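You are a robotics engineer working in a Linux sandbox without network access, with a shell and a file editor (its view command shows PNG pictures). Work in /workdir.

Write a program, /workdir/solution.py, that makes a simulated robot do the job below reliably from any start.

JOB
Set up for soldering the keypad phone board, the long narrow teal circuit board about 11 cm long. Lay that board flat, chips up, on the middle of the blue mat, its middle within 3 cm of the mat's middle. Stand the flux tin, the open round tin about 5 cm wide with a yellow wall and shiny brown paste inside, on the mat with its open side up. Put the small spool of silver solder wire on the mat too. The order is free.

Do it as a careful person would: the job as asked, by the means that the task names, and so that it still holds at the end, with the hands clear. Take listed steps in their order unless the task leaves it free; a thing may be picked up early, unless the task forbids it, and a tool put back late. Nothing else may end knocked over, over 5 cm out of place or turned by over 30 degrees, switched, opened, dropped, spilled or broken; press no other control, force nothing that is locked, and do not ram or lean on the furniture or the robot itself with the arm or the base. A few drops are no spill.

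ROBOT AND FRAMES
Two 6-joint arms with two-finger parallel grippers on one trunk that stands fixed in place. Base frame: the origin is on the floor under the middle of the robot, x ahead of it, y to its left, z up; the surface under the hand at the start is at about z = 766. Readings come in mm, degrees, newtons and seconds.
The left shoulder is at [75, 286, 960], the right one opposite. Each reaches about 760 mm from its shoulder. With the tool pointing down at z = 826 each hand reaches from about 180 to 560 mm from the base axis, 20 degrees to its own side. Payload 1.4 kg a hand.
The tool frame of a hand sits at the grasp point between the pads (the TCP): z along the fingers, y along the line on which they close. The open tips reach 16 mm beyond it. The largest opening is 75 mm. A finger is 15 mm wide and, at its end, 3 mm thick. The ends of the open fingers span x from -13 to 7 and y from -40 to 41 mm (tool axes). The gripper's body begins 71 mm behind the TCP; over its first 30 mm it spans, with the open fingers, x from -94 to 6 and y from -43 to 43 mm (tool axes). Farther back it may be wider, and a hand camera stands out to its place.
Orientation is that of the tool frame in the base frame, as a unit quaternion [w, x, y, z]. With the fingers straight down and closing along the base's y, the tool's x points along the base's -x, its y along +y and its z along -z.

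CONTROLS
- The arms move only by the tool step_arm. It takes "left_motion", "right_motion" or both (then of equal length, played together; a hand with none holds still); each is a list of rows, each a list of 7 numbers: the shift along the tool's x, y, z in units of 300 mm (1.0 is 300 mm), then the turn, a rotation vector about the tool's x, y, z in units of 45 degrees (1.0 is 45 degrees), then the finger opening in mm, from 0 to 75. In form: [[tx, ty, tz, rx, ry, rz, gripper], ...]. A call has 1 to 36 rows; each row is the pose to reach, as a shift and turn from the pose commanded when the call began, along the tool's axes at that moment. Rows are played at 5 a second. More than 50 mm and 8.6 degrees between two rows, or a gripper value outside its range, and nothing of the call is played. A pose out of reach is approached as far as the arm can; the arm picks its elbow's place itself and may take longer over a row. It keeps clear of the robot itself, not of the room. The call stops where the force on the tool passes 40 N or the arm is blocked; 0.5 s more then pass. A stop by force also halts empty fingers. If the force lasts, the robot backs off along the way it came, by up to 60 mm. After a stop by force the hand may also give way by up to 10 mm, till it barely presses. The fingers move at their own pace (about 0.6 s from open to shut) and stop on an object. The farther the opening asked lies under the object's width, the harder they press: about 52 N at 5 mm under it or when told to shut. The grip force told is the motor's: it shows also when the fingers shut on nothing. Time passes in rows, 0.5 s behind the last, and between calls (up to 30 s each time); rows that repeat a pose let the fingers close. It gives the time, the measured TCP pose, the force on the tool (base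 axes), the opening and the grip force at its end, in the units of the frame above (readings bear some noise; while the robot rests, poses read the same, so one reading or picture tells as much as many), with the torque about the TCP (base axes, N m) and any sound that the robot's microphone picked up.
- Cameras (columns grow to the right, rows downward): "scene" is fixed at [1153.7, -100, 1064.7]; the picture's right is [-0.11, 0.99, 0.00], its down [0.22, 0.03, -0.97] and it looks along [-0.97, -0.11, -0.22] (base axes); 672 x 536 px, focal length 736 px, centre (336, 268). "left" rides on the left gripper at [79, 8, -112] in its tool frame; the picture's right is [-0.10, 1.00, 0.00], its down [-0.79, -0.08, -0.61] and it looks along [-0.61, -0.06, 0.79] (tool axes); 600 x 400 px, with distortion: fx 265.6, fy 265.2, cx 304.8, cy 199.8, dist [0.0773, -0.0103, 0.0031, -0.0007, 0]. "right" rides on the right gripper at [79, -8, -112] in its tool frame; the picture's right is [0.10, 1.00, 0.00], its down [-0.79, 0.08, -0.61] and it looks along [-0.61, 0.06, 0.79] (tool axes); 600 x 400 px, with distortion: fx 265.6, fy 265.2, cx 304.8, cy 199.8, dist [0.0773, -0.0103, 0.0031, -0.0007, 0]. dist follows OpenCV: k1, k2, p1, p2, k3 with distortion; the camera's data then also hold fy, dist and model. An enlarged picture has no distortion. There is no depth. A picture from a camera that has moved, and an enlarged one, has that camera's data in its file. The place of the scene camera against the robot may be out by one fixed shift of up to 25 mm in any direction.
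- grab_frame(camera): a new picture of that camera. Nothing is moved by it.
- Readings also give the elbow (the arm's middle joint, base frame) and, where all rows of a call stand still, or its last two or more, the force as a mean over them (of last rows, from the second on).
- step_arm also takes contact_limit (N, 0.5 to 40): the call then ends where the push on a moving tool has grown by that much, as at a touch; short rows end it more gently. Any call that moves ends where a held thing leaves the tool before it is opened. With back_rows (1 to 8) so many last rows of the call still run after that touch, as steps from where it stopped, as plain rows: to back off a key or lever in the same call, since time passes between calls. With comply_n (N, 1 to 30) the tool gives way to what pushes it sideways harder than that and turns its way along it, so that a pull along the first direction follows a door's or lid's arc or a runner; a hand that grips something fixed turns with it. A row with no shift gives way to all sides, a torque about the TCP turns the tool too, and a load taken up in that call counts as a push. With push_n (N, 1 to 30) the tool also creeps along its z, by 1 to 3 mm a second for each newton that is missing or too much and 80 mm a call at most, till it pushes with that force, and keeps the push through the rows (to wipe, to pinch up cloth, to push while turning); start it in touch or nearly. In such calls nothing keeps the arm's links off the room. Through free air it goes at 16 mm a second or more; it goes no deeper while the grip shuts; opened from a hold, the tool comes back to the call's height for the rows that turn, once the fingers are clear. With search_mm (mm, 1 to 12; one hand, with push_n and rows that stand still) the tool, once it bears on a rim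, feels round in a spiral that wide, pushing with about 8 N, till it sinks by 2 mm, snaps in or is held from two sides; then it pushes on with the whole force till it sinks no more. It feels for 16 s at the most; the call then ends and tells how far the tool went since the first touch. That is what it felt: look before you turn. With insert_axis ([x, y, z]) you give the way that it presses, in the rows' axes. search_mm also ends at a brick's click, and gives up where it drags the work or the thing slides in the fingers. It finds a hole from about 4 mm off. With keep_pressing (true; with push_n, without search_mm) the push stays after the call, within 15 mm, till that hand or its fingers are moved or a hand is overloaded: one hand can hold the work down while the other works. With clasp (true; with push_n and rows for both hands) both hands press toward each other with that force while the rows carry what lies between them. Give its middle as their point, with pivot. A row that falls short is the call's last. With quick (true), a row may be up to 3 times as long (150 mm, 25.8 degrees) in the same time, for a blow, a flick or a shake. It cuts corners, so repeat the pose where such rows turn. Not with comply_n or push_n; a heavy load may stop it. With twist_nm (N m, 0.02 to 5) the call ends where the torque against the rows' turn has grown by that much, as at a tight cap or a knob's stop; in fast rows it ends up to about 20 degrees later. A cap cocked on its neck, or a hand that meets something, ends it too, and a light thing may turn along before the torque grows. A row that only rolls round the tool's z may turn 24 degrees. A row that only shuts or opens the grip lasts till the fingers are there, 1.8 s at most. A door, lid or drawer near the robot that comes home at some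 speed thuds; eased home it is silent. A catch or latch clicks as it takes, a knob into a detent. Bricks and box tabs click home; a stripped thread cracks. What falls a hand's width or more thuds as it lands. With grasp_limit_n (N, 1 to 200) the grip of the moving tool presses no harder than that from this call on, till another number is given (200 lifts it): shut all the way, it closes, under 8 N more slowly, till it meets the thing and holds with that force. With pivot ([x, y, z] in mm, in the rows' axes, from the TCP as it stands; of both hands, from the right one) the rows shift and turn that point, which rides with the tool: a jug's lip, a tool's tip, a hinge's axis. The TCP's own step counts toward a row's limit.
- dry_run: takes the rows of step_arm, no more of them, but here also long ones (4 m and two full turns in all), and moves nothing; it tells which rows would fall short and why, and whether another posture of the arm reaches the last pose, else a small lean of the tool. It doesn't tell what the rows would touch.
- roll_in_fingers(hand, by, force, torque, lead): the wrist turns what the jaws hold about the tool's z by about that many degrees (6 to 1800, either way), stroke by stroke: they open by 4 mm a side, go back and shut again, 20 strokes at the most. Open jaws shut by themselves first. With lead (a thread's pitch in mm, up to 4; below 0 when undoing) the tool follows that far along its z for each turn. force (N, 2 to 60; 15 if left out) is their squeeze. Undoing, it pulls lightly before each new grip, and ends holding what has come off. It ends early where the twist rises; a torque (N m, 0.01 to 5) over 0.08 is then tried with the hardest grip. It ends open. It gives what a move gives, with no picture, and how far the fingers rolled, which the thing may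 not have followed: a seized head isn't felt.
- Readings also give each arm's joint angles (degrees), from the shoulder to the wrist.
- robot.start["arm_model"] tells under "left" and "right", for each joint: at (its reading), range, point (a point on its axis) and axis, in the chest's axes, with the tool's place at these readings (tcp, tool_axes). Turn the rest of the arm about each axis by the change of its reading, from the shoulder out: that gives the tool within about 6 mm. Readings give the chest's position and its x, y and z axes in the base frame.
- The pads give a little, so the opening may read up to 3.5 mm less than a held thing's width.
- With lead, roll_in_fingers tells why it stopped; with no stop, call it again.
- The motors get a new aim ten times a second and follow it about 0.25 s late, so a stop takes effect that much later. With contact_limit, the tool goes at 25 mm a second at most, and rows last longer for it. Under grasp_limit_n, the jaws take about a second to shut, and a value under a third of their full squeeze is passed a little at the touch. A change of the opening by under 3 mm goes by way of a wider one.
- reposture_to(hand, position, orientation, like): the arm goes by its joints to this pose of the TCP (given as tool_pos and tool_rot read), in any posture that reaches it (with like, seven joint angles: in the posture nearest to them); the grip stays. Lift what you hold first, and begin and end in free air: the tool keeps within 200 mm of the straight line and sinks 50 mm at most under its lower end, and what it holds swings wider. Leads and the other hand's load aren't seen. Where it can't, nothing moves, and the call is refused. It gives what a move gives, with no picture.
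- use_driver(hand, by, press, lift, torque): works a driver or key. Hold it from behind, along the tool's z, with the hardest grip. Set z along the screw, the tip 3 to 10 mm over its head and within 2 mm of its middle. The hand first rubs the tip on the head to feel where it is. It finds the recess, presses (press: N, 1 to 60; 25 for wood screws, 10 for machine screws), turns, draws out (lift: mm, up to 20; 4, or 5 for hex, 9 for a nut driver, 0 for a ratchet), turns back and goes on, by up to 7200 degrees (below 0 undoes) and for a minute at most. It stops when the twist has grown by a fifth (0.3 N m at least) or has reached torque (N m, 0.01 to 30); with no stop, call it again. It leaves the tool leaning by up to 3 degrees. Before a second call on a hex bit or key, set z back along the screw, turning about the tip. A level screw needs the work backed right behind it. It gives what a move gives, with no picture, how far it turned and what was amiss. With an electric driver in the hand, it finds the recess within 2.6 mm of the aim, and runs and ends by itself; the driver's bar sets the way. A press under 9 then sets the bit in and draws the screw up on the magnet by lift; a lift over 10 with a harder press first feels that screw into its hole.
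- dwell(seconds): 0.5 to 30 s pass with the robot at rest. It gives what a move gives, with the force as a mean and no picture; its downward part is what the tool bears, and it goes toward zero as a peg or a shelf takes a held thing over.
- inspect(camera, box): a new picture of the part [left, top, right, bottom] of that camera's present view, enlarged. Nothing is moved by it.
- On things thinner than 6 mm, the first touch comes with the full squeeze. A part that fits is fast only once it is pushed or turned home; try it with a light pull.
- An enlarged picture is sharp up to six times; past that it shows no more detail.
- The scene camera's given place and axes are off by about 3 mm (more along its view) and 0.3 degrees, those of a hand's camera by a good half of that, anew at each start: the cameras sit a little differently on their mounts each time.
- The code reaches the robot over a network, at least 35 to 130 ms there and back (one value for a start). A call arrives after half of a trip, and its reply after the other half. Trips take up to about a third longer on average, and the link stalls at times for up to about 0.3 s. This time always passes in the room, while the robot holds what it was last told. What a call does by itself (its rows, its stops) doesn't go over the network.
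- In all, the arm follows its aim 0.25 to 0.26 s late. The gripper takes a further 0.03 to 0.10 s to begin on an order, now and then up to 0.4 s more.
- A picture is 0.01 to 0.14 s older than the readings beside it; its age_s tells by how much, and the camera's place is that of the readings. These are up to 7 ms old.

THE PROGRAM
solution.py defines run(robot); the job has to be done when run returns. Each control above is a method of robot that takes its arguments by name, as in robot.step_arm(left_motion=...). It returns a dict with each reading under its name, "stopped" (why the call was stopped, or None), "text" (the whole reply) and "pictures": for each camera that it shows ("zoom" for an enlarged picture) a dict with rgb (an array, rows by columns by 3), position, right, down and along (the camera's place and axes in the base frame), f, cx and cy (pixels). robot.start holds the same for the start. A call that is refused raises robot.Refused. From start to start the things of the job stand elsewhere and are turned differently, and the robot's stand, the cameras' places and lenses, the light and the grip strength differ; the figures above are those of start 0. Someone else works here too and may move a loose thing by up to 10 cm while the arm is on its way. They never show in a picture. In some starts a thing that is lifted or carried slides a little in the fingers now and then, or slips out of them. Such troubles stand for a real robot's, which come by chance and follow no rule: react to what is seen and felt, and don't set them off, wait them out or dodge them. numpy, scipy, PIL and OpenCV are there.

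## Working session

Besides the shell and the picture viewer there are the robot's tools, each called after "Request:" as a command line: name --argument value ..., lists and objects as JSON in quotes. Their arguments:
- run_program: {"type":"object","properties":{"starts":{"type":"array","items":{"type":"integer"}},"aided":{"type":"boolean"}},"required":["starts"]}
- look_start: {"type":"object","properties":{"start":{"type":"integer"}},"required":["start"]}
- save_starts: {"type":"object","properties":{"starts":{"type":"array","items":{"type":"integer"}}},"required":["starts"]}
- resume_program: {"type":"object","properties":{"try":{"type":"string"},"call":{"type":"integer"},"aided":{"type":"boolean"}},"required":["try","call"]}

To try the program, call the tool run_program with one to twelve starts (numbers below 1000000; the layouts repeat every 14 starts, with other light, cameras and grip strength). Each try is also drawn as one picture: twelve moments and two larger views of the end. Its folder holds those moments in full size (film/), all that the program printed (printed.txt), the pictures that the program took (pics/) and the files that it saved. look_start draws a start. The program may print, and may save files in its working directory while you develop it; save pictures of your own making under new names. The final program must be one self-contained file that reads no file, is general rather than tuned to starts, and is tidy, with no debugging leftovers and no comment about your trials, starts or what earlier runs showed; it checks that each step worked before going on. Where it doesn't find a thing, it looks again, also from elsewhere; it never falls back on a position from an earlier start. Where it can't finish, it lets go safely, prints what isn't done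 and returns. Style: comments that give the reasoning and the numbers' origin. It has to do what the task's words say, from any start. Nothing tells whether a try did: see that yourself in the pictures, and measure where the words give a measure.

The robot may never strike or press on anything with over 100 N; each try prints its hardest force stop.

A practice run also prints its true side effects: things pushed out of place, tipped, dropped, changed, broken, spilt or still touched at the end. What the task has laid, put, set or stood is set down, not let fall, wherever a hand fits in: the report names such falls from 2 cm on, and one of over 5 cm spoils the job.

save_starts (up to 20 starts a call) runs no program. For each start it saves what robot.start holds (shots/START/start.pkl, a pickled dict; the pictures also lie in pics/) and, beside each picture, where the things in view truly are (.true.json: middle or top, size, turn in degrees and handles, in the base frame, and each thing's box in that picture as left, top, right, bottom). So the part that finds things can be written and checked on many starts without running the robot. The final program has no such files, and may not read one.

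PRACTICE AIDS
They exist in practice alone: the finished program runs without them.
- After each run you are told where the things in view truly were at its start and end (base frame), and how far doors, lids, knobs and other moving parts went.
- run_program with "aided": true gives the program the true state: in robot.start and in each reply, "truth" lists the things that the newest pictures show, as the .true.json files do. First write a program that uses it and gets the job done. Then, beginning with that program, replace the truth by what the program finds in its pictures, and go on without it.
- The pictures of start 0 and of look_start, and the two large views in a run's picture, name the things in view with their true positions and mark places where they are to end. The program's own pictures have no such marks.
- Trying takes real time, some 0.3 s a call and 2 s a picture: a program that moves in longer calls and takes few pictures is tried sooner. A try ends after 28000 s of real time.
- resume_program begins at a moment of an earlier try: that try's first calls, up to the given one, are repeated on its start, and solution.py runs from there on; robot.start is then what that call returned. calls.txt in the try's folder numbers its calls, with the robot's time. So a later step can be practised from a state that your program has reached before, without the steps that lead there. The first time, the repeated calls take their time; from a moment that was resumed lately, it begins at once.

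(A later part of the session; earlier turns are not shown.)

View /workdir/runs/013_start3505/film.png

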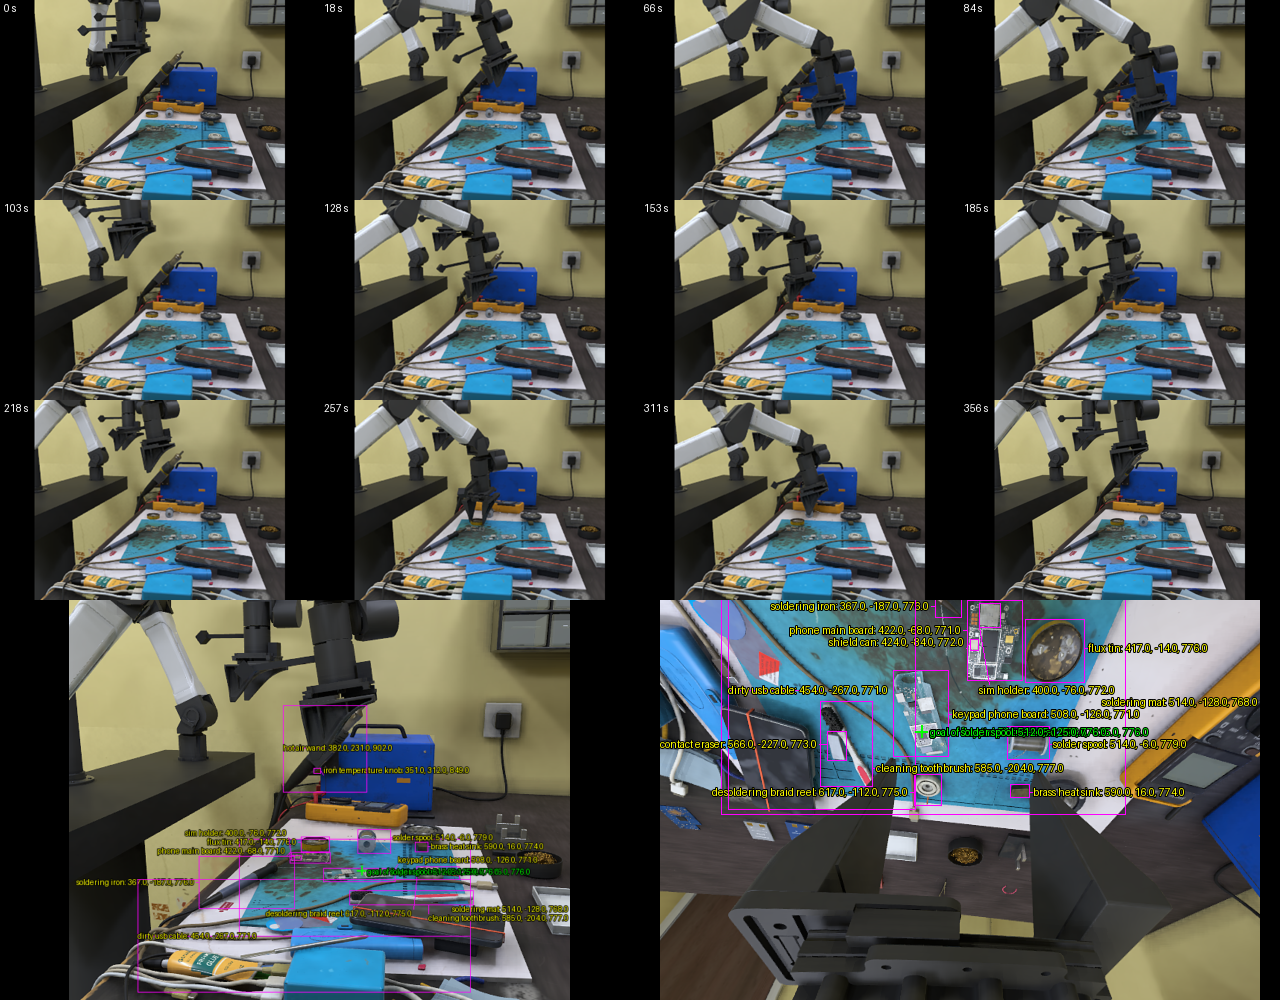

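Request:
run_program --starts '[9801,11202,12604,14009,15410,16812,18213]'

```text
start 9801: the program ran to its end; ended at 253 s after 130 calls; force stops 0; side effects: none; picture: runs/014_start9801/film.png
truly, at the start (base frame, mm): keypad phone board middle [451.0, -28.0, 771.0], turned -90.0 degrees; soldering mat middle [464.0, -128.0, 768.0], turned -83.0 degrees; flux tin middle [335.0, 54.0, 772.0], turned 128.0 degrees; solder spool middle [419.0, 93.0, 781.0], turned -90.0 degrees; hot air wand middle [332.0, 231.0, 902.0], turned -96.0 degrees; red test plug middle [331.0, 182.0, 811.0], turned -99.0 degrees; black test plug middle [321.0, 192.0, 805.0], turned -99.0 degrees; meter max button middle [408.0, 162.0, 802.0], slid to -0.0 (shut 0.0, open 2.0); meter range dial middle [374.0, 193.0, 802.0], turned to -0.0 degrees (shut -120.0, open 120.0); multimeter middle [407.0, 186.0, 781.0], turned -99.0 degrees; meter hold button middle [416.0, 213.0, 798.0], slid to -0.0 (shut 0.0, open 2.0); iron temperature knob middle [301.0, 312.0, 849.0], turned to 0.0 degrees (shut -120.0, open 120.0); soldering iron middle [317.0, -187.0, 776.0], turned -23.0 degrees; sim holder middle [350.0, -76.0, 772.0], turned -83.0 degrees; phone main board middle [372.0, -67.0, 771.0], turned -83.0 degrees; shield can middle [374.0, -84.0, 772.0], turned -83.0 degrees
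truly, at the end (base frame, mm): keypad phone board middle [455.0, -123.0, 771.0], turned -80.0 degrees; soldering mat middle [464.0, -128.0, 768.0], turned -83.0 degrees; flux tin middle [359.0, -13.0, 776.0], turned 128.0 degrees; solder spool middle [453.0, 11.0, 779.0], turned -90.0 degrees; shield can middle [374.0, -84.0, 772.0], turned -83.0 degrees; phone main board middle [372.0, -67.0, 771.0], turned -83.0 degrees; sim holder middle [350.0, -76.0, 772.0], turned -83.0 degrees; hot air wand middle [332.0, 231.0, 902.0], turned -96.0 degrees; iron temperature knob middle [301.0, 312.0, 849.0], turned to 0.0 degrees (shut -120.0, open 120.0); soldering iron middle [316.0, -187.0, 776.0], turned -23.0 degrees; iron switch middle [304.0, 311.0, 801.0], slid to -0.0 (shut 0.0, open 12.0); desoldering braid reel middle [567.0, -112.0, 775.0], turned -90.0 degrees; brass heat sink middle [540.0, 16.0, 774.0], turned -90.0 degrees; cleaning toothbrush middle [535.0, -204.0, 777.0], turned -73.0 degrees; dirty usb cable middle [404.0, -267.0, 771.0]; contact eraser middle [516.0, -227.0, 773.0], turned -90.0 degrees
truly, parts that move: meter max button slides from 0 (shut) to 2 (open) mm: -0 at the start, -0 to -0 on the way, -0 at the end; meter range dial turns from -120 (shut) to 120 (open) degrees: -0 at the start, -0 to -0 on the way, -0 at the end; meter hold button slides from 0 (shut) to 2 (open) mm: -0 at the start, -0 to -0 on the way, -0 at the end; iron temperature knob turns from -120 (shut) to 120 (open) degrees: 0 at the start, 0 to 0 on the way, 0 at the end; iron switch slides from 0 (shut) to 12 (open) mm: -0 at the start, -0 to -0 on the way, -0 at the end; uv torch button slides from 0 (shut) to 2 (open) mm: -0 at the start, -0 to -0 on the way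, -0 at the end; air flow knob turns from -120 (shut) to 120 (open) degrees: -120 at the start, -120 to -120 on the way, -120 at the end; hot air switch slides from 0 (shut) to 12 (open) mm: -0 at the start, -0 to -0 on the way, -0 at the end
Done: the board lies on the mat's middle; the tin and the spool are on the mat.

start 11202: the program ran to its end; ended at 244 s after 128 calls; force stops 0; side effects: none; picture: runs/014_start11202/film.png
truly, at the start (base frame, mm): keypad phone board middle [451.0, -28.0, 771.0], turned -90.0 degrees; soldering mat middle [464.0, -128.0, 768.0], turned -83.0 degrees; flux tin middle [331.0, 69.0, 772.0], turned 167.0 degrees; solder spool middle [419.0, 93.0, 781.0], turned -90.0 degrees; hot air wand middle [332.0, 231.0, 902.0], turned -96.0 degrees; red test plug middle [330.0, 182.0, 811.0], turned -99.0 degrees; black test plug middle [321.0, 192.0, 805.0], turned -99.0 degrees; meter range dial middle [374.0, 193.0, 802.0], turned to -0.0 degrees (shut -120.0, open 120.0); meter max button middle [408.0, 162.0, 802.0], slid to -0.0 (shut 0.0, open 2.0); sim holder middle [350.0, -76.0, 772.0], turned -83.0 degrees; shield can middle [374.0, -84.0, 772.0], turned -83.0 degrees; phone main board middle [372.0, -67.0, 771.0], turned -83.0 degrees; soldering iron middle [317.0, -187.0, 776.0], turned -23.0 degrees; iron temperature knob middle [301.0, 313.0, 849.0], turned to 0.0 degrees (shut -120.0, open 120.0); meter hold button middle [416.0, 213.0, 798.0], slid to -0.0 (shut 0.0, open 2.0); multimeter middle [407.0, 186.0, 781.0], turned -99.0 degrees
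truly, at the end (base frame, mm): keypad phone board middle [456.0, -125.0, 771.0], turned -80.0 degrees; soldering mat middle [464.0, -127.0, 768.0], turned -83.0 degrees; flux tin middle [355.0, -16.0, 776.0], turned 166.0 degrees; solder spool middle [449.0, 8.0, 784.0], turned -89.0 degrees; shield can middle [374.0, -84.0, 772.0], turned -83.0 degrees; phone main board middle [372.0, -67.0, 771.0], turned -83.0 degrees; sim holder middle [350.0, -76.0, 772.0], turned -83.0 degrees; hot air wand middle [332.0, 231.0, 902.0], turned -96.0 degrees; iron temperature knob middle [301.0, 313.0, 849.0], turned to 0.0 degrees (shut -120.0, open 120.0); air flow knob middle [298.0, 362.0, 849.0], turned to -120.0 degrees (shut -120.0, open 120.0); soldering iron middle [317.0, -187.0, 776.0], turned -23.0 degrees; desoldering braid reel middle [567.0, -112.0, 775.0], turned -90.0 degrees; iron switch middle [304.0, 311.0, 801.0], slid to -0.0 (shut 0.0, open 12.0); hot air switch middle [300.0, 355.0, 801.0], slid to -0.0 (shut 0.0, open 12.0); brass heat sink middle [540.0, 16.0, 774.0], turned -90.0 degrees; dirty usb cable middle [404.0, -266.0, 771.0]
truly, parts that move: meter range dial turns from -120 (shut) to 120 (open) degrees: -0 at the start, -0 to -0 on the way, -0 at the end; meter max button slides from 0 (shut) to 2 (open) mm: -0 at the start, -0 to -0 on the way, -0 at the end; iron temperature knob turns from -120 (shut) to 120 (open) degrees: 0 at the start, 0 to 0 on the way, 0 at the end; meter hold button slides from 0 (shut) to 2 (open) mm: -0 at the start, -0 to -0 on the way, -0 at the end; air flow knob turns from -120 (shut) to 120 (open) degrees: -120 at the start, -120 to -120 on the way, -120 at the end; iron switch slides from 0 (shut) to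 12 (open) mm: -0 at the start, -0 to -0 on the way, -0 at the end; hot air switch slides from 0 (shut) to 12 (open) mm: -0 at the start, -0 to -0 on the way, -0 at the end; uv torch button slides from 0 (shut) to 2 (open) mm: -0 at the start, -0 to -0 on the way, -0 at the end
Done: the board lies on the mat's middle; the tin and the spool are on the mat.

start 12604: the program ran to its end; ended at 247 s after 131 calls; force stops 0; side effects: none; picture: runs/014_start12604/film.png
truly, at the start (base frame, mm): keypad phone board middle [451.0, -28.0, 771.0], turned -90.0 degrees; soldering mat middle [464.0, -128.0, 768.0], turned -83.0 degrees; flux tin middle [351.0, 55.0, 772.0], turned 133.0 degrees; solder spool middle [419.0, 93.0, 781.0], turned -90.0 degrees; hot air wand middle [332.0, 231.0, 902.0], turned -96.0 degrees; sim holder middle [350.0, -76.0, 772.0], turned -83.0 degrees; shield can middle [374.0, -84.0, 772.0], turned -83.0 degrees; phone main board middle [372.0, -67.0, 771.0], turned -83.0 degrees; red test plug middle [330.0, 182.0, 811.0], turned -99.0 degrees; soldering iron middle [317.0, -187.0, 776.0], turned -23.0 degrees; black test plug middle [321.0, 192.0, 805.0], turned -99.0 degrees; meter range dial middle [374.0, 193.0, 802.0], turned to -0.0 degrees (shut -120.0, open 120.0); meter max button middle [408.0, 162.0, 802.0], slid to -0.0 (shut 0.0, open 2.0); meter hold button middle [416.0, 213.0, 798.0], slid to -0.0 (shut 0.0, open 2.0); iron temperature knob middle [301.0, 313.0, 849.0], turned to 0.0 degrees (shut -120.0, open 120.0); multimeter middle [407.0, 186.0, 781.0], turned -99.0 degrees
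truly, at the end (base frame, mm): keypad phone board middle [454.0, -124.0, 771.0], turned -80.0 degrees; soldering mat middle [464.0, -128.0, 768.0], turned -83.0 degrees; flux tin middle [359.0, -12.0, 776.0], turned 132.0 degrees; solder spool middle [453.0, 3.0, 784.0], turned -89.0 degrees; shield can middle [374.0, -84.0, 772.0], turned -83.0 degrees; phone main board middle [372.0, -67.0, 771.0], turned -83.0 degrees; sim holder middle [350.0, -76.0, 772.0], turned -83.0 degrees; hot air wand middle [332.0, 231.0, 902.0], turned -96.0 degrees; iron temperature knob middle [301.0, 313.0, 849.0], turned to 0.0 degrees (shut -120.0, open 120.0); air flow knob middle [298.0, 362.0, 849.0], turned to -120.0 degrees (shut -120.0, open 120.0); soldering iron middle [317.0, -187.0, 776.0], turned -23.0 degrees; iron switch middle [304.0, 311.0, 801.0], slid to -0.0 (shut 0.0, open 12.0); desoldering braid reel middle [567.0, -112.0, 775.0], turned -90.0 degrees; hot air switch middle [300.0, 355.0, 801.0], slid to -0.0 (shut 0.0, open 12.0); brass heat sink middle [540.0, 16.0, 774.0], turned -90.0 degrees; cleaning toothbrush middle [535.0, -204.0, 777.0], turned -73.0 degrees
truly, parts that move: meter range dial turns from -120 (shut) to 120 (open) degrees: -0 at the start, -0 to -0 on the way, -0 at the end; meter max button slides from 0 (shut) to 2 (open) mm: -0 at the start, -0 to -0 on the way, -0 at the end; meter hold button slides from 0 (shut) to 2 (open) mm: -0 at the start, -0 to -0 on the way, -0 at the end; iron temperature knob turns from -120 (shut) to 120 (open) degrees: 0 at the start, 0 to 0 on the way, 0 at the end; air flow knob turns from -120 (shut) to 120 (open) degrees: -120 at the start, -120 to -120 on the way, -120 at the end; iron switch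 slides from 0 (shut) to 12 (open) mm: -0 at the start, -0 to -0 on the way, -0 at the end; hot air switch slides from 0 (shut) to 12 (open) mm: -0 at the start, -0 to -0 on the way, -0 at the end; uv torch button slides from 0 (shut) to 2 (open) mm: -0 at the start, -0 to -0 on the way, -0 at the end
Done: the board lies on the mat's middle; the tin and the spool are on the mat.

start 14009: the program ran to its end; ended at 249 s after 127 calls; force stops 0; side effects: none; picture: runs/014_start14009/film.png
truly, at the start (base frame, mm): keypad phone board middle [451.0, -78.0, 771.0], turned -90.0 degrees; soldering mat middle [464.0, -178.0, 768.0], turned -83.0 degrees; flux tin middle [307.0, 0.0, 772.0], turned -75.0 degrees; solder spool middle [419.0, 43.0, 781.0], turned -90.0 degrees; hot air wand middle [332.0, 181.0, 902.0], turned -96.0 degrees; red test plug middle [330.0, 132.0, 811.0], turned -99.0 degrees; black test plug middle [321.0, 142.0, 805.0], turned -99.0 degrees; soldering iron middle [317.0, -237.0, 776.0], turned -23.0 degrees; meter range dial middle [374.0, 143.0, 802.0], turned to -0.0 degrees (shut -120.0, open 120.0); sim holder middle [350.0, -126.0, 772.0], turned -83.0 degrees; shield can middle [374.0, -134.0, 772.0], turned -83.0 degrees; meter max button middle [408.0, 112.0, 802.0], slid to -0.0 (shut 0.0, open 2.0); phone main board middle [372.0, -117.0, 771.0], turned -83.0 degrees; dirty usb cable middle [403.0, -317.0, 771.0]; multimeter middle [407.0, 136.0, 781.0], turned -99.0 degrees; round opening pick middle [395.0, -350.0, 770.0], turned -90.0 degrees
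truly, at the end (base frame, mm): keypad phone board middle [456.0, -173.0, 771.0], turned -80.0 degrees; soldering mat middle [464.0, -178.0, 768.0], turned -83.0 degrees; flux tin middle [358.0, -67.0, 776.0], turned -105.0 degrees; solder spool middle [447.0, -42.0, 779.0], turned -90.0 degrees; shield can middle [374.0, -134.0, 772.0], turned -83.0 degrees; phone main board middle [372.0, -117.0, 771.0], turned -83.0 degrees; sim holder middle [350.0, -126.0, 772.0], turned -83.0 degrees; air flow knob middle [298.0, 312.0, 849.0], turned to -120.0 degrees (shut -120.0, open 120.0); iron temperature knob middle [301.0, 262.0, 849.0], turned to 0.0 degrees (shut -120.0, open 120.0); hot air wand middle [332.0, 181.0, 902.0], turned -96.0 degrees; soldering iron middle [316.0, -237.0, 776.0], turned -23.0 degrees; hot air switch middle [301.0, 305.0, 801.0], slid to -0.0 (shut 0.0, open 12.0); iron switch middle [304.0, 261.0, 801.0], slid to -0.0 (shut 0.0, open 12.0); desoldering braid reel middle [567.0, -162.0, 775.0], turned -90.0 degrees; brass heat sink middle [540.0, -34.0, 774.0], turned -90.0 degrees; cleaning toothbrush middle [535.0, -254.0, 777.0], turned -73.0 degrees
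truly, parts that move: meter range dial turns from -120 (shut) to 120 (open) degrees: -0 at the start, -0 to -0 on the way, -0 at the end; meter max button slides from 0 (shut) to 2 (open) mm: -0 at the start, -0 to -0 on the way, -0 at the end; iron temperature knob turns from -120 (shut) to 120 (open) degrees: 0 at the start, 0 to 0 on the way, 0 at the end; air flow knob turns from -120 (shut) to 120 (open) degrees: -120 at the start, -120 to -120 on the way, -120 at the end; hot air switch slides from 0 (shut) to 12 (open) mm: -0 at the start, -0 to -0 on the way, -0 at the end; iron switch slides from 0 (shut) to 12 (open) mm: -0 at the start, -0 to -0 on the way, -0 at the end; uv torch button slides from 0 (shut) to 2 (open) mm: -0 at the start, -0 to -0 on the way, -0 at the end; meter hold button slides from 0 (shut) to 2 (open) mm: -0 at the start, -0 to -0 on the way, -0 at the end
Done: the board lies on the mat's middle; the tin and the spool are on the mat.

start 15410: the program ran to its end; ended at 314 s after 162 calls; force stops 1, the hardest at 40 N; side effects: none; picture: runs/014_start15410/film.png
truly, at the start (base frame, mm): keypad phone board middle [501.0, -28.0, 771.0], turned -90.0 degrees; soldering mat middle [514.0, -128.0, 768.0], turned -83.0 degrees; flux tin middle [389.0, 60.0, 772.0], turned 152.0 degrees; solder spool middle [469.0, 93.0, 781.0], turned -90.0 degrees; hot air wand middle [382.0, 231.0, 902.0], turned -96.0 degrees; soldering iron middle [367.0, -187.0, 776.0], turned -23.0 degrees; red test plug middle [381.0, 182.0, 811.0], turned -99.0 degrees; black test plug middle [371.0, 192.0, 805.0], turned -99.0 degrees; iron temperature knob middle [351.0, 312.0, 849.0], turned to 0.0 degrees (shut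 -120.0, open 120.0); sim holder middle [400.0, -76.0, 772.0], turned -83.0 degrees; shield can middle [424.0, -84.0, 772.0], turned -83.0 degrees; meter range dial middle [424.0, 193.0, 802.0], turned to -0.0 degrees (shut -120.0, open 120.0); phone main board middle [422.0, -68.0, 771.0], turned -83.0 degrees; dirty usb cable middle [453.0, -267.0, 771.0]; meter max button middle [458.0, 162.0, 802.0], slid to -0.0 (shut 0.0, open 2.0); round opening pick middle [445.0, -300.0, 770.0], turned -90.0 degrees
truly, at the end (base frame, mm): keypad phone board middle [506.0, -128.0, 771.0], turned -70.0 degrees; soldering mat middle [514.0, -128.0, 768.0], turned -83.0 degrees; flux tin middle [529.0, -25.0, 776.0], turned 151.0 degrees; solder spool middle [418.0, -11.0, 784.0], turned -90.0 degrees; shield can middle [424.0, -84.0, 772.0], turned -83.0 degrees; phone main board middle [422.0, -68.0, 771.0], turned -83.0 degrees; sim holder middle [400.0, -76.0, 772.0], turned -83.0 degrees; soldering iron middle [366.0, -187.0, 776.0], turned -23.0 degrees; iron temperature knob middle [351.0, 312.0, 849.0], turned to 0.0 degrees (shut -120.0, open 120.0); air flow knob middle [348.0, 362.0, 849.0], turned to -120.0 degrees (shut -120.0, open 120.0); hot air wand middle [382.0, 231.0, 902.0], turned -96.0 degrees; desoldering braid reel middle [617.0, -112.0, 775.0], turned -90.0 degrees; brass heat sink middle [590.0, 16.0, 774.0], turned -90.0 degrees; hot air temperature knob middle [343.0, 412.0, 849.0], turned to -120.0 degrees (shut -120.0, open 120.0); cleaning toothbrush middle [585.0, -204.0, 777.0], turned -73.0 degrees; dirty usb cable middle [454.0, -267.0, 771.0]
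truly, parts that move: iron temperature knob turns from -120 (shut) to 120 (open) degrees: 0 at the start, 0 to 0 on the way, 0 at the end; meter range dial turns from -120 (shut) to 120 (open) degrees: -0 at the start, -0 to -0 on the way, -0 at the end; meter max button slides from 0 (shut) to 2 (open) mm: -0 at the start, -0 to -0 on the way, -0 at the end; air flow knob turns from -120 (shut) to 120 (open) degrees: -120 at the start, -120 to -120 on the way, -120 at the end; hot air temperature knob turns from -120 (shut) to 120 (open) degrees: -120 at the start, -120 to -120 on the way, -120 at the end; iron switch slides from 0 (shut) to 12 (open) mm: -0 at the start, -0 to -0 on the way, -0 at the end; hot air switch slides from 0 (shut) to 12 (open) mm: -0 at the start, -0 to -0 on the way, -0 at the end; uv torch button slides from 0 (shut) to 2 (open) mm: -0 at the start, -0 to -0 on the way, -0 at the end
The solder spool has to be tried again: stopped in row 10 (right hand): the force on the tool passed its limit at 40 N (the readings are from after the stop).
Done: the board lies on the mat's middle; the tin and the spool are on the mat.

start 16812: the program ran to its end; ended at 246 s after 128 calls; force stops 0; side effects: none; picture: runs/014_start16812/film.png
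truly, at the start (base frame, mm): keypad phone board middle [451.0, -78.0, 771.0], turned -90.0 degrees; soldering mat middle [464.0, -178.0, 768.0], turned -83.0 degrees; flux tin middle [303.0, 5.0, 772.0], turned 173.0 degrees; solder spool middle [419.0, 43.0, 781.0], turned -90.0 degrees; hot air wand middle [332.0, 181.0, 902.0], turned -96.0 degrees; red test plug middle [330.0, 132.0, 811.0], turned -99.0 degrees; black test plug middle [321.0, 142.0, 805.0], turned -99.0 degrees; meter range dial middle [374.0, 143.0, 802.0], turned to -0.0 degrees (shut -120.0, open 120.0); meter max button middle [408.0, 112.0, 802.0], slid to -0.0 (shut 0.0, open 2.0); multimeter middle [407.0, 136.0, 781.0], turned -99.0 degrees; meter hold button middle [416.0, 163.0, 798.0], slid to -0.0 (shut 0.0, open 2.0); iron temperature knob middle [301.0, 262.0, 849.0], turned to 0.0 degrees (shut -120.0, open 120.0); sim holder middle [350.0, -126.0, 772.0], turned -83.0 degrees; iron switch middle [304.0, 261.0, 801.0], slid to -0.0 (shut 0.0, open 12.0); shield can middle [374.0, -134.0, 772.0], turned -83.0 degrees; phone main board middle [372.0, -117.0, 771.0], turned -83.0 degrees
truly, at the end (base frame, mm): keypad phone board middle [454.0, -176.0, 771.0], turned -80.0 degrees; soldering mat middle [464.0, -178.0, 768.0], turned -83.0 degrees; flux tin middle [355.0, -65.0, 776.0], turned 113.0 degrees; solder spool middle [453.0, -37.0, 779.0], turned -90.0 degrees; shield can middle [374.0, -134.0, 772.0], turned -83.0 degrees; phone main board middle [372.0, -117.0, 771.0], turned -83.0 degrees; sim holder middle [350.0, -126.0, 772.0], turned -83.0 degrees; iron temperature knob middle [301.0, 262.0, 849.0], turned to 0.0 degrees (shut -120.0, open 120.0); soldering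 iron middle [316.0, -237.0, 776.0], turned -23.0 degrees; hot air wand middle [332.0, 181.0, 902.0], turned -96.0 degrees; desoldering braid reel middle [567.0, -162.0, 775.0], turned -90.0 degrees; hot air switch middle [301.0, 305.0, 801.0], slid to -0.0 (shut 0.0, open 12.0); iron switch middle [304.0, 261.0, 801.0], slid to -0.0 (shut 0.0, open 12.0); brass heat sink middle [540.0, -34.0, 774.0], turned -90.0 degrees; cleaning toothbrush middle [535.0, -254.0, 777.0], turned -73.0 degrees; dirty usb cable middle [403.0, -317.0, 771.0]
truly, parts that move: meter range dial turns from -120 (shut) to 120 (open) degrees: -0 at the start, -0 to -0 on the way, -0 at the end; meter max button slides from 0 (shut) to 2 (open) mm: -0 at the start, -0 to -0 on the way, -0 at the end; meter hold button slides from 0 (shut) to 2 (open) mm: -0 at the start, -0 to -0 on the way, -0 at the end; iron temperature knob turns from -120 (shut) to 120 (open) degrees: 0 at the start, 0 to 0 on the way, 0 at the end; iron switch slides from 0 (shut) to 12 (open) mm: -0 at the start, -0 to -0 on the way, -0 at the end; hot air switch slides from 0 (shut) to 12 (open) mm: -0 at the start, -0 to -0 on the way, -0 at the end; uv torch button slides from 0 (shut) to 2 (open) mm: -0 at the start, -0 to -0 on the way, -0 at the end; air flow knob turns from -120 (shut) to 120 (open) degrees: -120 at the start, -120 to -120 on the way, -120 at the end
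Done: the board lies on the mat's middle; the tin and the spool are on the mat.

start 18213: the program ran to its end; ended at 245 s after 126 calls; force stops 0; side effects: none; picture: runs/014_start18213/film.png
truly, at the start (base frame, mm): keypad phone board middle [451.0, -78.0, 771.0], turned -90.0 degrees; soldering mat middle [464.0, -178.0, 768.0], turned -83.0 degrees; flux tin middle [337.0, 9.0, 772.0], turned -166.0 degrees; solder spool middle [419.0, 43.0, 781.0], turned -90.0 degrees; hot air wand middle [332.0, 181.0, 902.0], turned -96.0 degrees; red test plug middle [330.0, 132.0, 811.0], turned -99.0 degrees; black test plug middle [321.0, 142.0, 805.0], turned -99.0 degrees; meter range dial middle [374.0, 143.0, 802.0], turned to -0.0 degrees (shut -120.0, open 120.0); meter max button middle [408.0, 112.0, 802.0], slid to -0.0 (shut 0.0, open 2.0); iron temperature knob middle [301.0, 262.0, 849.0], turned to 0.0 degrees (shut -120.0, open 120.0); meter hold button middle [416.0, 163.0, 798.0], slid to -0.0 (shut 0.0, open 2.0); multimeter middle [407.0, 136.0, 781.0], turned -99.0 degrees; iron switch middle [304.0, 261.0, 801.0], slid to -0.0 (shut 0.0, open 12.0); soldering iron middle [317.0, -237.0, 776.0], turned -23.0 degrees; air flow knob middle [298.0, 312.0, 849.0], turned to -120.0 degrees (shut -120.0, open 120.0); sim holder middle [350.0, -126.0, 772.0], turned -83.0 degrees
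truly, at the end (base frame, mm): keypad phone board middle [453.0, -174.0, 771.0], turned -80.0 degrees; soldering mat middle [464.0, -178.0, 768.0], turned -83.0 degrees; flux tin middle [357.0, -64.0, 776.0], turned -167.0 degrees; solder spool middle [447.0, -43.0, 784.0], turned -88.0 degrees; shield can middle [374.0, -134.0, 772.0], turned -83.0 degrees; phone main board middle [372.0, -118.0, 771.0], turned -83.0 degrees; sim holder middle [350.0, -126.0, 772.0], turned -83.0 degrees; air flow knob middle [298.0, 312.0, 849.0], turned to -120.0 degrees (shut -120.0, open 120.0); iron temperature knob middle [301.0, 262.0, 849.0], turned to 0.0 degrees (shut -120.0, open 120.0); soldering iron middle [316.0, -237.0, 776.0], turned -23.0 degrees; hot air wand middle [332.0, 181.0, 902.0], turned -96.0 degrees; hot air switch middle [301.0, 305.0, 801.0], slid to -0.0 (shut 0.0, open 12.0); iron switch middle [304.0, 261.0, 801.0], slid to -0.0 (shut 0.0, open 12.0); desoldering braid reel middle [567.0, -162.0, 775.0], turned -90.0 degrees; brass heat sink middle [540.0, -34.0, 774.0], turned -90.0 degrees; dirty usb cable middle [403.0, -317.0, 771.0]
truly, parts that move: meter range dial turns from -120 (shut) to 120 (open) degrees: -0 at the start, -0 to -0 on the way, -0 at the end; meter max button slides from 0 (shut) to 2 (open) mm: -0 at the start, -0 to -0 on the way, -0 at the end; iron temperature knob turns from -120 (shut) to 120 (open) degrees: 0 at the start, 0 to 0 on the way, 0 at the end; meter hold button slides from 0 (shut) to 2 (open) mm: -0 at the start, -0 to -0 on the way, -0 at the end; iron switch slides from 0 (shut) to 12 (open) mm: -0 at the start, -0 to -0 on the way, -0 at the end; air flow knob turns from -120 (shut) to 120 (open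) degrees: -120 at the start, -120 to -120 on the way, -120 at the end; hot air switch slides from 0 (shut) to 12 (open) mm: -0 at the start, -0 to -0 on the way, -0 at the end; uv torch button slides from 0 (shut) to 2 (open) mm: -0 at the start, -0 to -0 on the way, -0 at the end
Done: the board lies on the mat's middle; the tin and the spool are on the mat.
```

```bash
cd /workdir; md5sum solution.py dev/final_candidate1.py; ls runs/014_start15410 runs/014_start15410/film runs/014_start15410/pics; cat runs/014_start15410/printed.txt; cut -c1-260 runs/014_start15410/calls.txt
```

```text
bc1b31adb7608d79910b2858717886b0  solution.py
bc1b31adb7608d79910b2858717886b0  dev/final_candidate1.py
runs/014_start15410:
calls.txt
film
film.png
pics
printed.txt
solution.py

runs/014_start15410/film:
00_0s.png
01_19s.png
02_62s.png
03_81s.png
04_99s.png
05_130s.png
06_145s.png
07_174s.png
08_208s.png
09_246s.png
10_273s.png
11_314s.png

runs/014_start15410/pics:
000_left.json
000_left.png
000_right.json
000_right.png
000_scene.json
000_scene.png
006_right.json
006_right.png
008_right.json
008_right.png
011_right.json
011_right.png
013_right.json
013_right.png
016_right.json
016_right.png
018_right.json
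018_right.png
020_right.json
020_right.png
023_right.json
023_right.png
025_right.json
025_right.png
041_right.json
041_right.png
056_right.json
056_right.png
059_right.json
059_right.png
061_right.json
061_right.png
063_right.json
063_right.png
066_right.json
066_right.png
068_right.json
068_right.png
070_right.json
070_right.png
073_right.json
073_right.png
075_right.json
075_right.png
086_right.json
086_right.png
099_right.json
099_right.png
101_right.json
101_right.png
104_right.json
104_right.png
106_right.json
106_right.png
108_right.json
108_right.png
110_right.json
110_right.png
113_right.json
113_right.png
118_right.json
118_right.png
120_right.json
120_right.png
128_right.json
128_right.png
130_right.json
130_right.png
133_right.json
133_right.png
135_right.json
135_right.png
137_right.json
137_right.png
139_right.json
139_right.png
142_right.json
142_right.png
146_right.json
146_right.png
149_right.json
149_right.png
165_right.json
165_right.png
178_right.json
178_right.png
180_right.json
180_right.png
183_right.json
183_right.png
185_right.json
185_right.png
187_right.json
187_right.png
189_right.json
189_right.png
191_right.json
191_right.png
The solder spool has to be tried again: stopped in row 10 (right hand): the force on the tool passed its limit at 40 N (the readings are from after the stop).
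Done: the board lies on the mat's middle; the tin and the spool are on the mat.
1 1.6 s step_arm
2 3.7 s step_arm
3 6.5 s step_arm
4 8.4 s step_arm
5 8.6 s grab_frame
6 10.8 s step_arm
7 10.9 s grab_frame
8 13.4 s step_arm
9 13.5 s grab_frame
10 16.2 s step_arm
11 16.3 s grab_frame
12 19.2 s step_arm
13 19.3 s grab_frame
14 21.6 s step_arm
15 21.7 s grab_frame
16 23.9 s step_arm
17 24.1 s grab_frame
18 56.1 s step_arm
19 56.2 s grab_frame
20 58.5 s step_arm
21 58.6 s grab_frame
22 60.5 s step_arm
23 62.3 s step_arm
24 64.1 s step_arm
25 66.0 s step_arm
26 68.6 s step_arm
27 70.4 s step_arm
28 72.1 s step_arm
29 74.3 s step_arm
30 76.5 s step_arm
31 78.8 s step_arm
32 81.0 s step_arm
33 81.1 s grab_frame
34 82.8 s step_arm
35 84.4 s step_arm
36 86.2 s step_arm
37 88.0 s step_arm
38 89.9 s step_arm
39 91.7 s step_arm
40 93.2 s step_arm
41 94.8 s step_arm
42 96.2 s step_arm
43 98.9 s step_arm
44 102.3 s step_arm
45 102.4 s grab_frame
46 104.7 s step_arm
47 104.8 s grab_frame
48 107.3 s step_arm
49 107.4 s grab_frame
50 110.1 s step_arm
51 110.2 s grab_frame
52 113.1 s step_arm
53 113.2 s grab_frame
54 115.7 s step_arm
55 115.8 s grab_frame
56 118.1 s step_arm
57 118.2 s grab_frame
58 129.6 s step_arm
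59 129.8 s grab_frame
60 131.8 s step_arm
61 132.0 s grab_frame
62 134.2 s step_arm
63 136.9 s step_arm
64 139.0 s step_arm
65 141.0 s step_arm
66 143.1 s step_arm
67 145.1 s step_arm
68 147.1 s step_arm
69 148.9 s step_arm
70 149.1 s grab_frame
71 150.7 s step_arm
72 152.3 s step_arm
73 154.2 s step_arm
74 156.0 s step_arm
75 157.8 s step_arm
76 159.3 s step_arm
77 160.9 s step_arm
78 162.3 s step_arm
79 164.8 s step_arm
80 168.6 s step_arm
81 168.7 s grab_frame
82 171.0 s step_arm
83 171.1 s grab_frame
84 173.6 s step_arm
85 173.7 s grab_frame
86 176.5 s step_arm
87 176.6 s grab_frame
88 179.7 s step_arm
89 179.8 s grab_frame
90 182.2 s step_arm
91 182.3 s grab_frame
92 184.6 s step_arm
93 184.7 s grab_frame
94 196.1 s step_arm
95 197.5 s step_arm
96 198.9 s step_arm
97 199.0 s grab_frame
98 201.0 s step_arm
99 201.1 s grab_frame
100 203.8 s step_arm
101 205.2 s step_arm
102 207.9 s step_arm
103 209.6 s step_arm
104 211.2 s step_arm
105 216.5 s step_arm
106 216.6 s grab_frame
107 218.9 s step_arm
108 219.0 s grab_frame
109 221.5 s step_arm
110 221.6 s grab_frame
111 224.3 s step_arm
112 224.4 s grab_frame
113 227.3 s step_arm
114 227.5 s grab_frame
115 229.8 s step_arm
116 229.9 s grab_frame
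117 232.3 s step_arm
118 232.5 s grab_frame
119 244.4 s step_arm
120 245.8 s step_arm
121 245.9 s grab_frame
122 248.0 s step_arm
123 249.5 s step_arm
124 249.7 s grab_frame
125 252.8 s step_arm
126 254.2 s step_arm
127 255.8 s step_arm
128 257.5 s step_arm
129 258.9 s step_arm
130 261.6 s step_arm
131 263.4 s step_arm
132 265.2 s step_arm
133 266.7 s step_arm
134 268.9 s step_arm
135 271.0 s step_arm
136 273.0 s step_arm
137 275.0 s step_arm
138 275.2 s grab_frame
139 277.0 s step_arm
140 278.7 s step_arm
141 280.5 s step_arm
142 282.4 s step_arm
143 284.2 s step_arm
144 286.0 s step_arm
145 287.5 s step_arm
146 289.1 s step_arm
147 290.5 s step_arm
148 293.2 s step_arm
149 298.0 s step_arm
150 298.1 s grab_frame
151 300.4 s step_arm
152 300.5 s grab_frame
153 303.0 s step_arm
154 303.1 s grab_frame
155 305.8 s step_arm
156 306.0 s grab_frame
157 308.9 s step_arm
158 309.0 s grab_frame
159 311.3 s step_arm
160 311.4 s grab_frame
161 313.9 s step_arm
162 314.2 s grab_frame
```

```bash
cd /workdir; wc -l src/*.py solution.py; cat src/p1_head.py src/p4_arm.py
```

```text
    24 src/dbg.py
    37 src/dbg_scramble.py
   104 src/p1_head.py
   373 src/p2_view.py
   255 src/p3_things.py
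   160 src/p4_arm.py
   361 src/p5_job.py
  1244 solution.py
  2558 total
"""Set up for soldering: the keypad phone board on the middle of the blue mat,
the flux tin and the solder spool on the mat beside it.

The arm's readings are a few millimetres and degrees off, so they serve only as
a first guess. The hand camera surveys the bench from several places, the views
are aligned on the mat's own texture, and every later picture is placed on that
map, which tells where the hand really is. The things are found by fitting
their outlines to the pictures. After every move the bench is surveyed anew, and
whatever is not yet (or no longer) in its place is moved next.

Units are mm, degrees and newtons. Positions are in the map's frame, which is
the base frame to within about a centimetre.
"""
from collections import namedtuple
from itertools import product

import cv2
import numpy as np
from scipy.ndimage import map_coordinates, maximum_filter
from scipy.optimize import least_squares
from scipy.spatial.transform import Rotation

SHEET_Z = 766.0             # the white sheet under the mat: the given surface height
MAT_Z = SHEET_Z + 4.0       # the mat is 4 mm thick
MAT_SIZE = (284.0, 339.0)   # the smallest rectangle round the mat, which is not quite square-cut
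UP = np.array([0.0, 0.0, 1.0])


class Trouble(Exception):
    """A step did not work; the message says what was seen or felt."""


# ------------------------------------------------------------------ geometry

def turn(vector):
    """Rotation matrix of a rotation vector in degrees."""
    return cv2.Rodrigues(np.radians(np.asarray(vector, float)))[0]


def turn_of(matrix):
    """Rotation vector, in degrees, of a rotation matrix."""
    return Rotation.from_matrix(matrix).as_rotvec(degrees=True)


def attitude(yaw, lean):
    """Tool axes with the closing line level, the hand facing `yaw` and the
    fingers pointing `lean` degrees forward of straight down."""
    return turn([0, 0, yaw]) @ turn([0, -lean, 0]) @ np.diag([-1.0, 1.0, -1.0])


def wrap(angle, period=360.0):
    return (angle + period / 2) % period - period / 2


def box(xs, ys, zs):
    return np.array([(x, y, z) for x in xs for y in ys for z in zs], float)


def blur(image, sigma):
    return cv2.GaussianBlur(image.astype(np.float32), (0, 0), sigma)


def disc(size):
    return cv2.getStructuringElement(cv2.MORPH_ELLIPSE, (size, size))


def morph(mask, operation, size):
    return cv2.morphologyEx(mask.astype(np.uint8), operation, disc(size)) > 0


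def distance_to(mask):
    return cv2.distanceTransform((~mask).astype(np.uint8), cv2.DIST_L2, 5)


class Grid:
    """A raster over the bench; rows run along x and columns along y."""

    def __init__(self, low, high, step=1.0):
        self.low, self.step = np.array(low, float), step
        self.shape = tuple(np.ceil((np.array(high) - self.low) / step).astype(int))
        self.xy = self.low + step * np.moveaxis(np.indices(self.shape), 0, -1)

    def points(self, z):
        return np.dstack([self.xy, np.broadcast_to(z, self.shape)])

    def to_xy(self, pixels):
        return self.low + self.step * np.asarray(pixels, float)[..., ::-1]

    def to_pixels(self, points):
        return ((np.asarray(points, float)[..., :2] - self.low) / self.step)[..., ::-1]

    def read(self, raster, points, outside=0.0):
        cells = np.rint(self.to_pixels(points)).astype(int)
        column, row = cells[..., 0], cells[..., 1]
        inside = (row >= 0) & (row < self.shape[0]) & (column >= 0) & (column < self.shape[1])
        return np.where(inside, raster[row * inside, column * inside], outside)

    def fill(self, points):
        """Mask of the convex hull of the points."""
        mask = np.zeros(self.shape, np.uint8)
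        cv2.fillConvexPoly(mask, cv2.convexHull(np.rint(self.to_pixels(points)).astype(np.int32)), 1)
        return mask > 0


# ------------------------------------------------------------------- the arm

class Arm:
    """One arm: its kinematics, its moves and its camera. Poses are the hand's true
    ones on the map; `error` (see View) turns them into readings and back."""
    OPEN = 75.0
    # Friction lets a joint trail its command by this many degrees, either way. The
    # shoulder's share alone is 7 mm at the hand.
    DEAD_BAND = np.array([0.18, 0.8, 0.12, 0.12, 0.28, 0.2])
    BEARING = 6.0       # an upward force that friction, about 2 N in that direction, cannot explain

    def __init__(self, robot, side):
        self.robot, self.side, self.reply = robot, side, robot.start
        model = robot.start["arm_model"][side]
        chest, origin = np.array(robot.start["chest axes"]).T, np.array(robot.start["chest position"])
        used = np.any(model["axis"], axis=1)
        self.rest, self.limits = np.array(model["at"])[used], np.array(model["range"])[used]
        self.pivots = np.array(model["point"])[used] @ chest.T + origin
        self.hinges = np.array(model["axis"])[used] @ chest.T
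        self.rest_tool = chest @ model["tcp"] + origin, chest @ np.array(model["tool_axes"]).T
        self.used, self.opening, self.error = used, self.OPEN, np.zeros(6)
        self.lead = np.zeros(6)     # how far each joint's command is ahead of its reading

    def read(self, name):
        return np.array(self.reply[self.side + "_" + name], float)

    @property
    def gap(self):
        return float(self.read("finger_gap"))

    @property
    def push(self):
        return self.read("wrist_force")[2]

    @property
    def joints(self):
        return self.read("joint angles")[self.used]

    @property
    def reading(self):
        return self.read("tool_pos"), Rotation.from_quat(np.roll(self.read("tool_rot"), -1)).as_matrix()

    @property
    def pose(self):
        position, axes = self.reading
        return position + self.error[:3], turn(self.error[3:]) @ axes

    def forward(self, joints):
        """The tool's position and axes at these joint angles, and their Jacobian."""
        spin, shift, pivots, hinges = np.eye(3), np.zeros(3), [], []
        for hinge, pivot, angle in zip(self.hinges, self.pivots, joints - self.rest):
            pivots.append(spin @ pivot + shift)
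            hinges.append(spin @ hinge)
            step = turn(hinge * angle)
            spin, shift = spin @ step, shift + spin @ (pivot - step @ pivot)
        position = spin @ self.rest_tool[0] + shift
        return position, spin @ self.rest_tool[1], np.hstack([np.cross(hinges, position - pivots), hinges]).T

    def inverse(self, position, axes):
        """Joint angles for a true pose, in the arm's present posture; None if it is out of reach."""
        joints = self.joints
        # The model is a few mm off the readings; working from the present pose cancels that.
        modelled, now = self.forward(joints), self.pose
        position = modelled[0] + position - now[0]
        axes = modelled[1] @ now[1].T @ axes
        weights = np.array([1, 1, 1, 200, 200, 200])     # a radian counts as 200 mm, the hand's length
        for _ in range(40):
            at, spin, jacobian = self.forward(joints)
            miss = weights * np.r_[position - at, cv2.Rodrigues(axes @ spin.T)[0].ravel()]
            if np.linalg.norm(miss) < 0.1:
                return joints
            jacobian = weights[:, None] * jacobian
            step = np.degrees(np.linalg.solve(jacobian.T @ jacobian + 25 * np.eye(6), jacobian.T @ miss))
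            joints = np.clip(joints + step * min(1, 25 / np.abs(step).max()), *self.limits.T)
        return None

    def reaches(self, position, axes, bend=30.0):
        """Whether a pose is in reach with room for corrections: 4 degrees from every
        joint's stop, and the elbow bent by `bend`, as a straight arm steers badly."""
        joints = self.inverse(position, axes)
        return joints is not None and joints[2] > bend and np.abs(joints[:, None] - self.limits).min() > 4

    def rows(self, start, end, stride):
        """Shifts and turns from the commanded pose, about `stride` mm apart, that run straight
        through the joint angles. Such a way is in reach wherever its ends are."""
        origin, spin, _ = self.forward(self.joints + self.lead)
        path = [self.forward(angles) for angles in np.linspace(start, end, 9)]
        path = np.array([np.r_[spin.T @ (at - origin), turn_of(spin.T @ axes)] for at, axes, _ in path])
        # A degree of turn counts as 4 mm. 30 rows leave room for the rest of a call's 36.
        longest = np.linalg.norm(np.diff(path, axis=0) * [1, 1, 1, 4, 4, 4], axis=1).max()
        count = int(np.clip(np.ceil(8 * longest / stride), 1, 30))
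        shares = np.arange(1, count + 1) / count
        return np.transpose([np.interp(shares, np.linspace(0, 1, 9), column) for column in path.T])

    def drive(self, goal, lead, stride=25.0, **options):
        """Commands the joints to `goal` + `lead`."""
        joints = self.joints
        # The change of lead moves nothing, so it goes as fast as a row allows (8.6 degrees).
        path = np.vstack([self.rows(joints + self.lead, joints + lead, 34.0),
                          self.rows(joints + lead, goal + lead, stride)])
        # Two rows at rest let the arm catch up and give the force as a mean.
        rows = np.vstack([path, path[-1], path[-1]]) / [300, 300, 300, 45, 45, 45]
        rows = np.c_[rows, np.full(len(rows), self.opening)]
        self.reply = self.robot.step_arm(**{self.side + "_motion": rows.tolist()}, **options)
        DBG('      play', len(rows), path[-1][:3], '->', self.pose[0], 'F', round(self.push, 1), 'gap', self.gap, 'lead', goal + lead - self.joints, self.reply["stopped"] or '', 'SHORT' if 'out of reach' in self.reply['text'] else '')
        if self.reply["stopped"]:
            self.lead = np.zeros(6)
            raise Trouble(self.reply["stopped"].split(";")[0])
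        # A joint that has just run freely trails by little more than its dead band;
        # holding the estimate to that keeps errors from piling up in it.
        bound = np.where(np.abs(self.joints - joints) > 2, self.DEAD_BAND + 0.5, 4.0)
        self.lead = np.clip(goal + lead - self.joints, -bound, bound)

    def move(self, position, axes, stride=25.0):
        """One move, good to about 2 mm: each joint is led by its dead band."""
        goal = self.inverse(position, axes)
        if goal is None:
            raise Trouble("the hand cannot reach (%.0f, %.0f, %.0f)" % tuple(position))
        way = np.sign(goal - self.joints) * (np.abs(goal - self.joints) > 0.1)
        too_little = way * self.lead < self.DEAD_BAND * np.abs(way)
        self.drive(goal, np.where(too_little, way * self.DEAD_BAND, self.lead), stride)

    def settle(self, position, axes, within, stride=25.0):
        """Moves until the hand is that near, unless something is in its way."""
        for _ in range(5):
            self.move(position, axes, stride)
            at, spin = self.pose
            miss = np.linalg.norm(position - at)
            if self.push > self.BEARING or (miss < within and np.linalg.norm(turn_of(axes @ spin.T)) < within / 3):
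                break
        if miss > within + 5:
            raise Trouble("the hand is held up %.0f mm short of its aim" % miss)

    def touch_down(self, spot, axes):
        """Lowers the hand over a spot until it bears on something; returns its height there.
        Friction swamps a light touch in the force reading, but the soft arm shows it by
        falling behind. In free air it does so by 5 mm at most; 8 mm press with about 3 N."""
        aim = self.pose[0][2]
        for _ in range(16):
            aim -= 5
            self.move(np.array([*spot[:2], self.pose[0][2] - 5]), axes, stride=2.5)
            DBG('   down', round(self.pose[0][2] - spot[2], 1), round(self.pose[0][2] - aim, 1), round(self.push, 1))
            if self.pose[0][2] - aim > 8 or self.push > self.BEARING:
                return self.pose[0][2]
        raise Trouble("the hand met no floor")

    def relax(self):
        """Takes the command back to where the arm is, so that it neither pushes nor springs."""
        self.drive(self.joints, np.zeros(6))

    def grip(self, opening, **options):
        self.opening = opening
        self.drive(self.joints, self.lead, **options)

    def look(self):
        view = View(self.robot.grab_frame(camera=self.side)["pictures"][self.side], self.reading, self.gap)
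        view.set_error(self.error)
        return view
```

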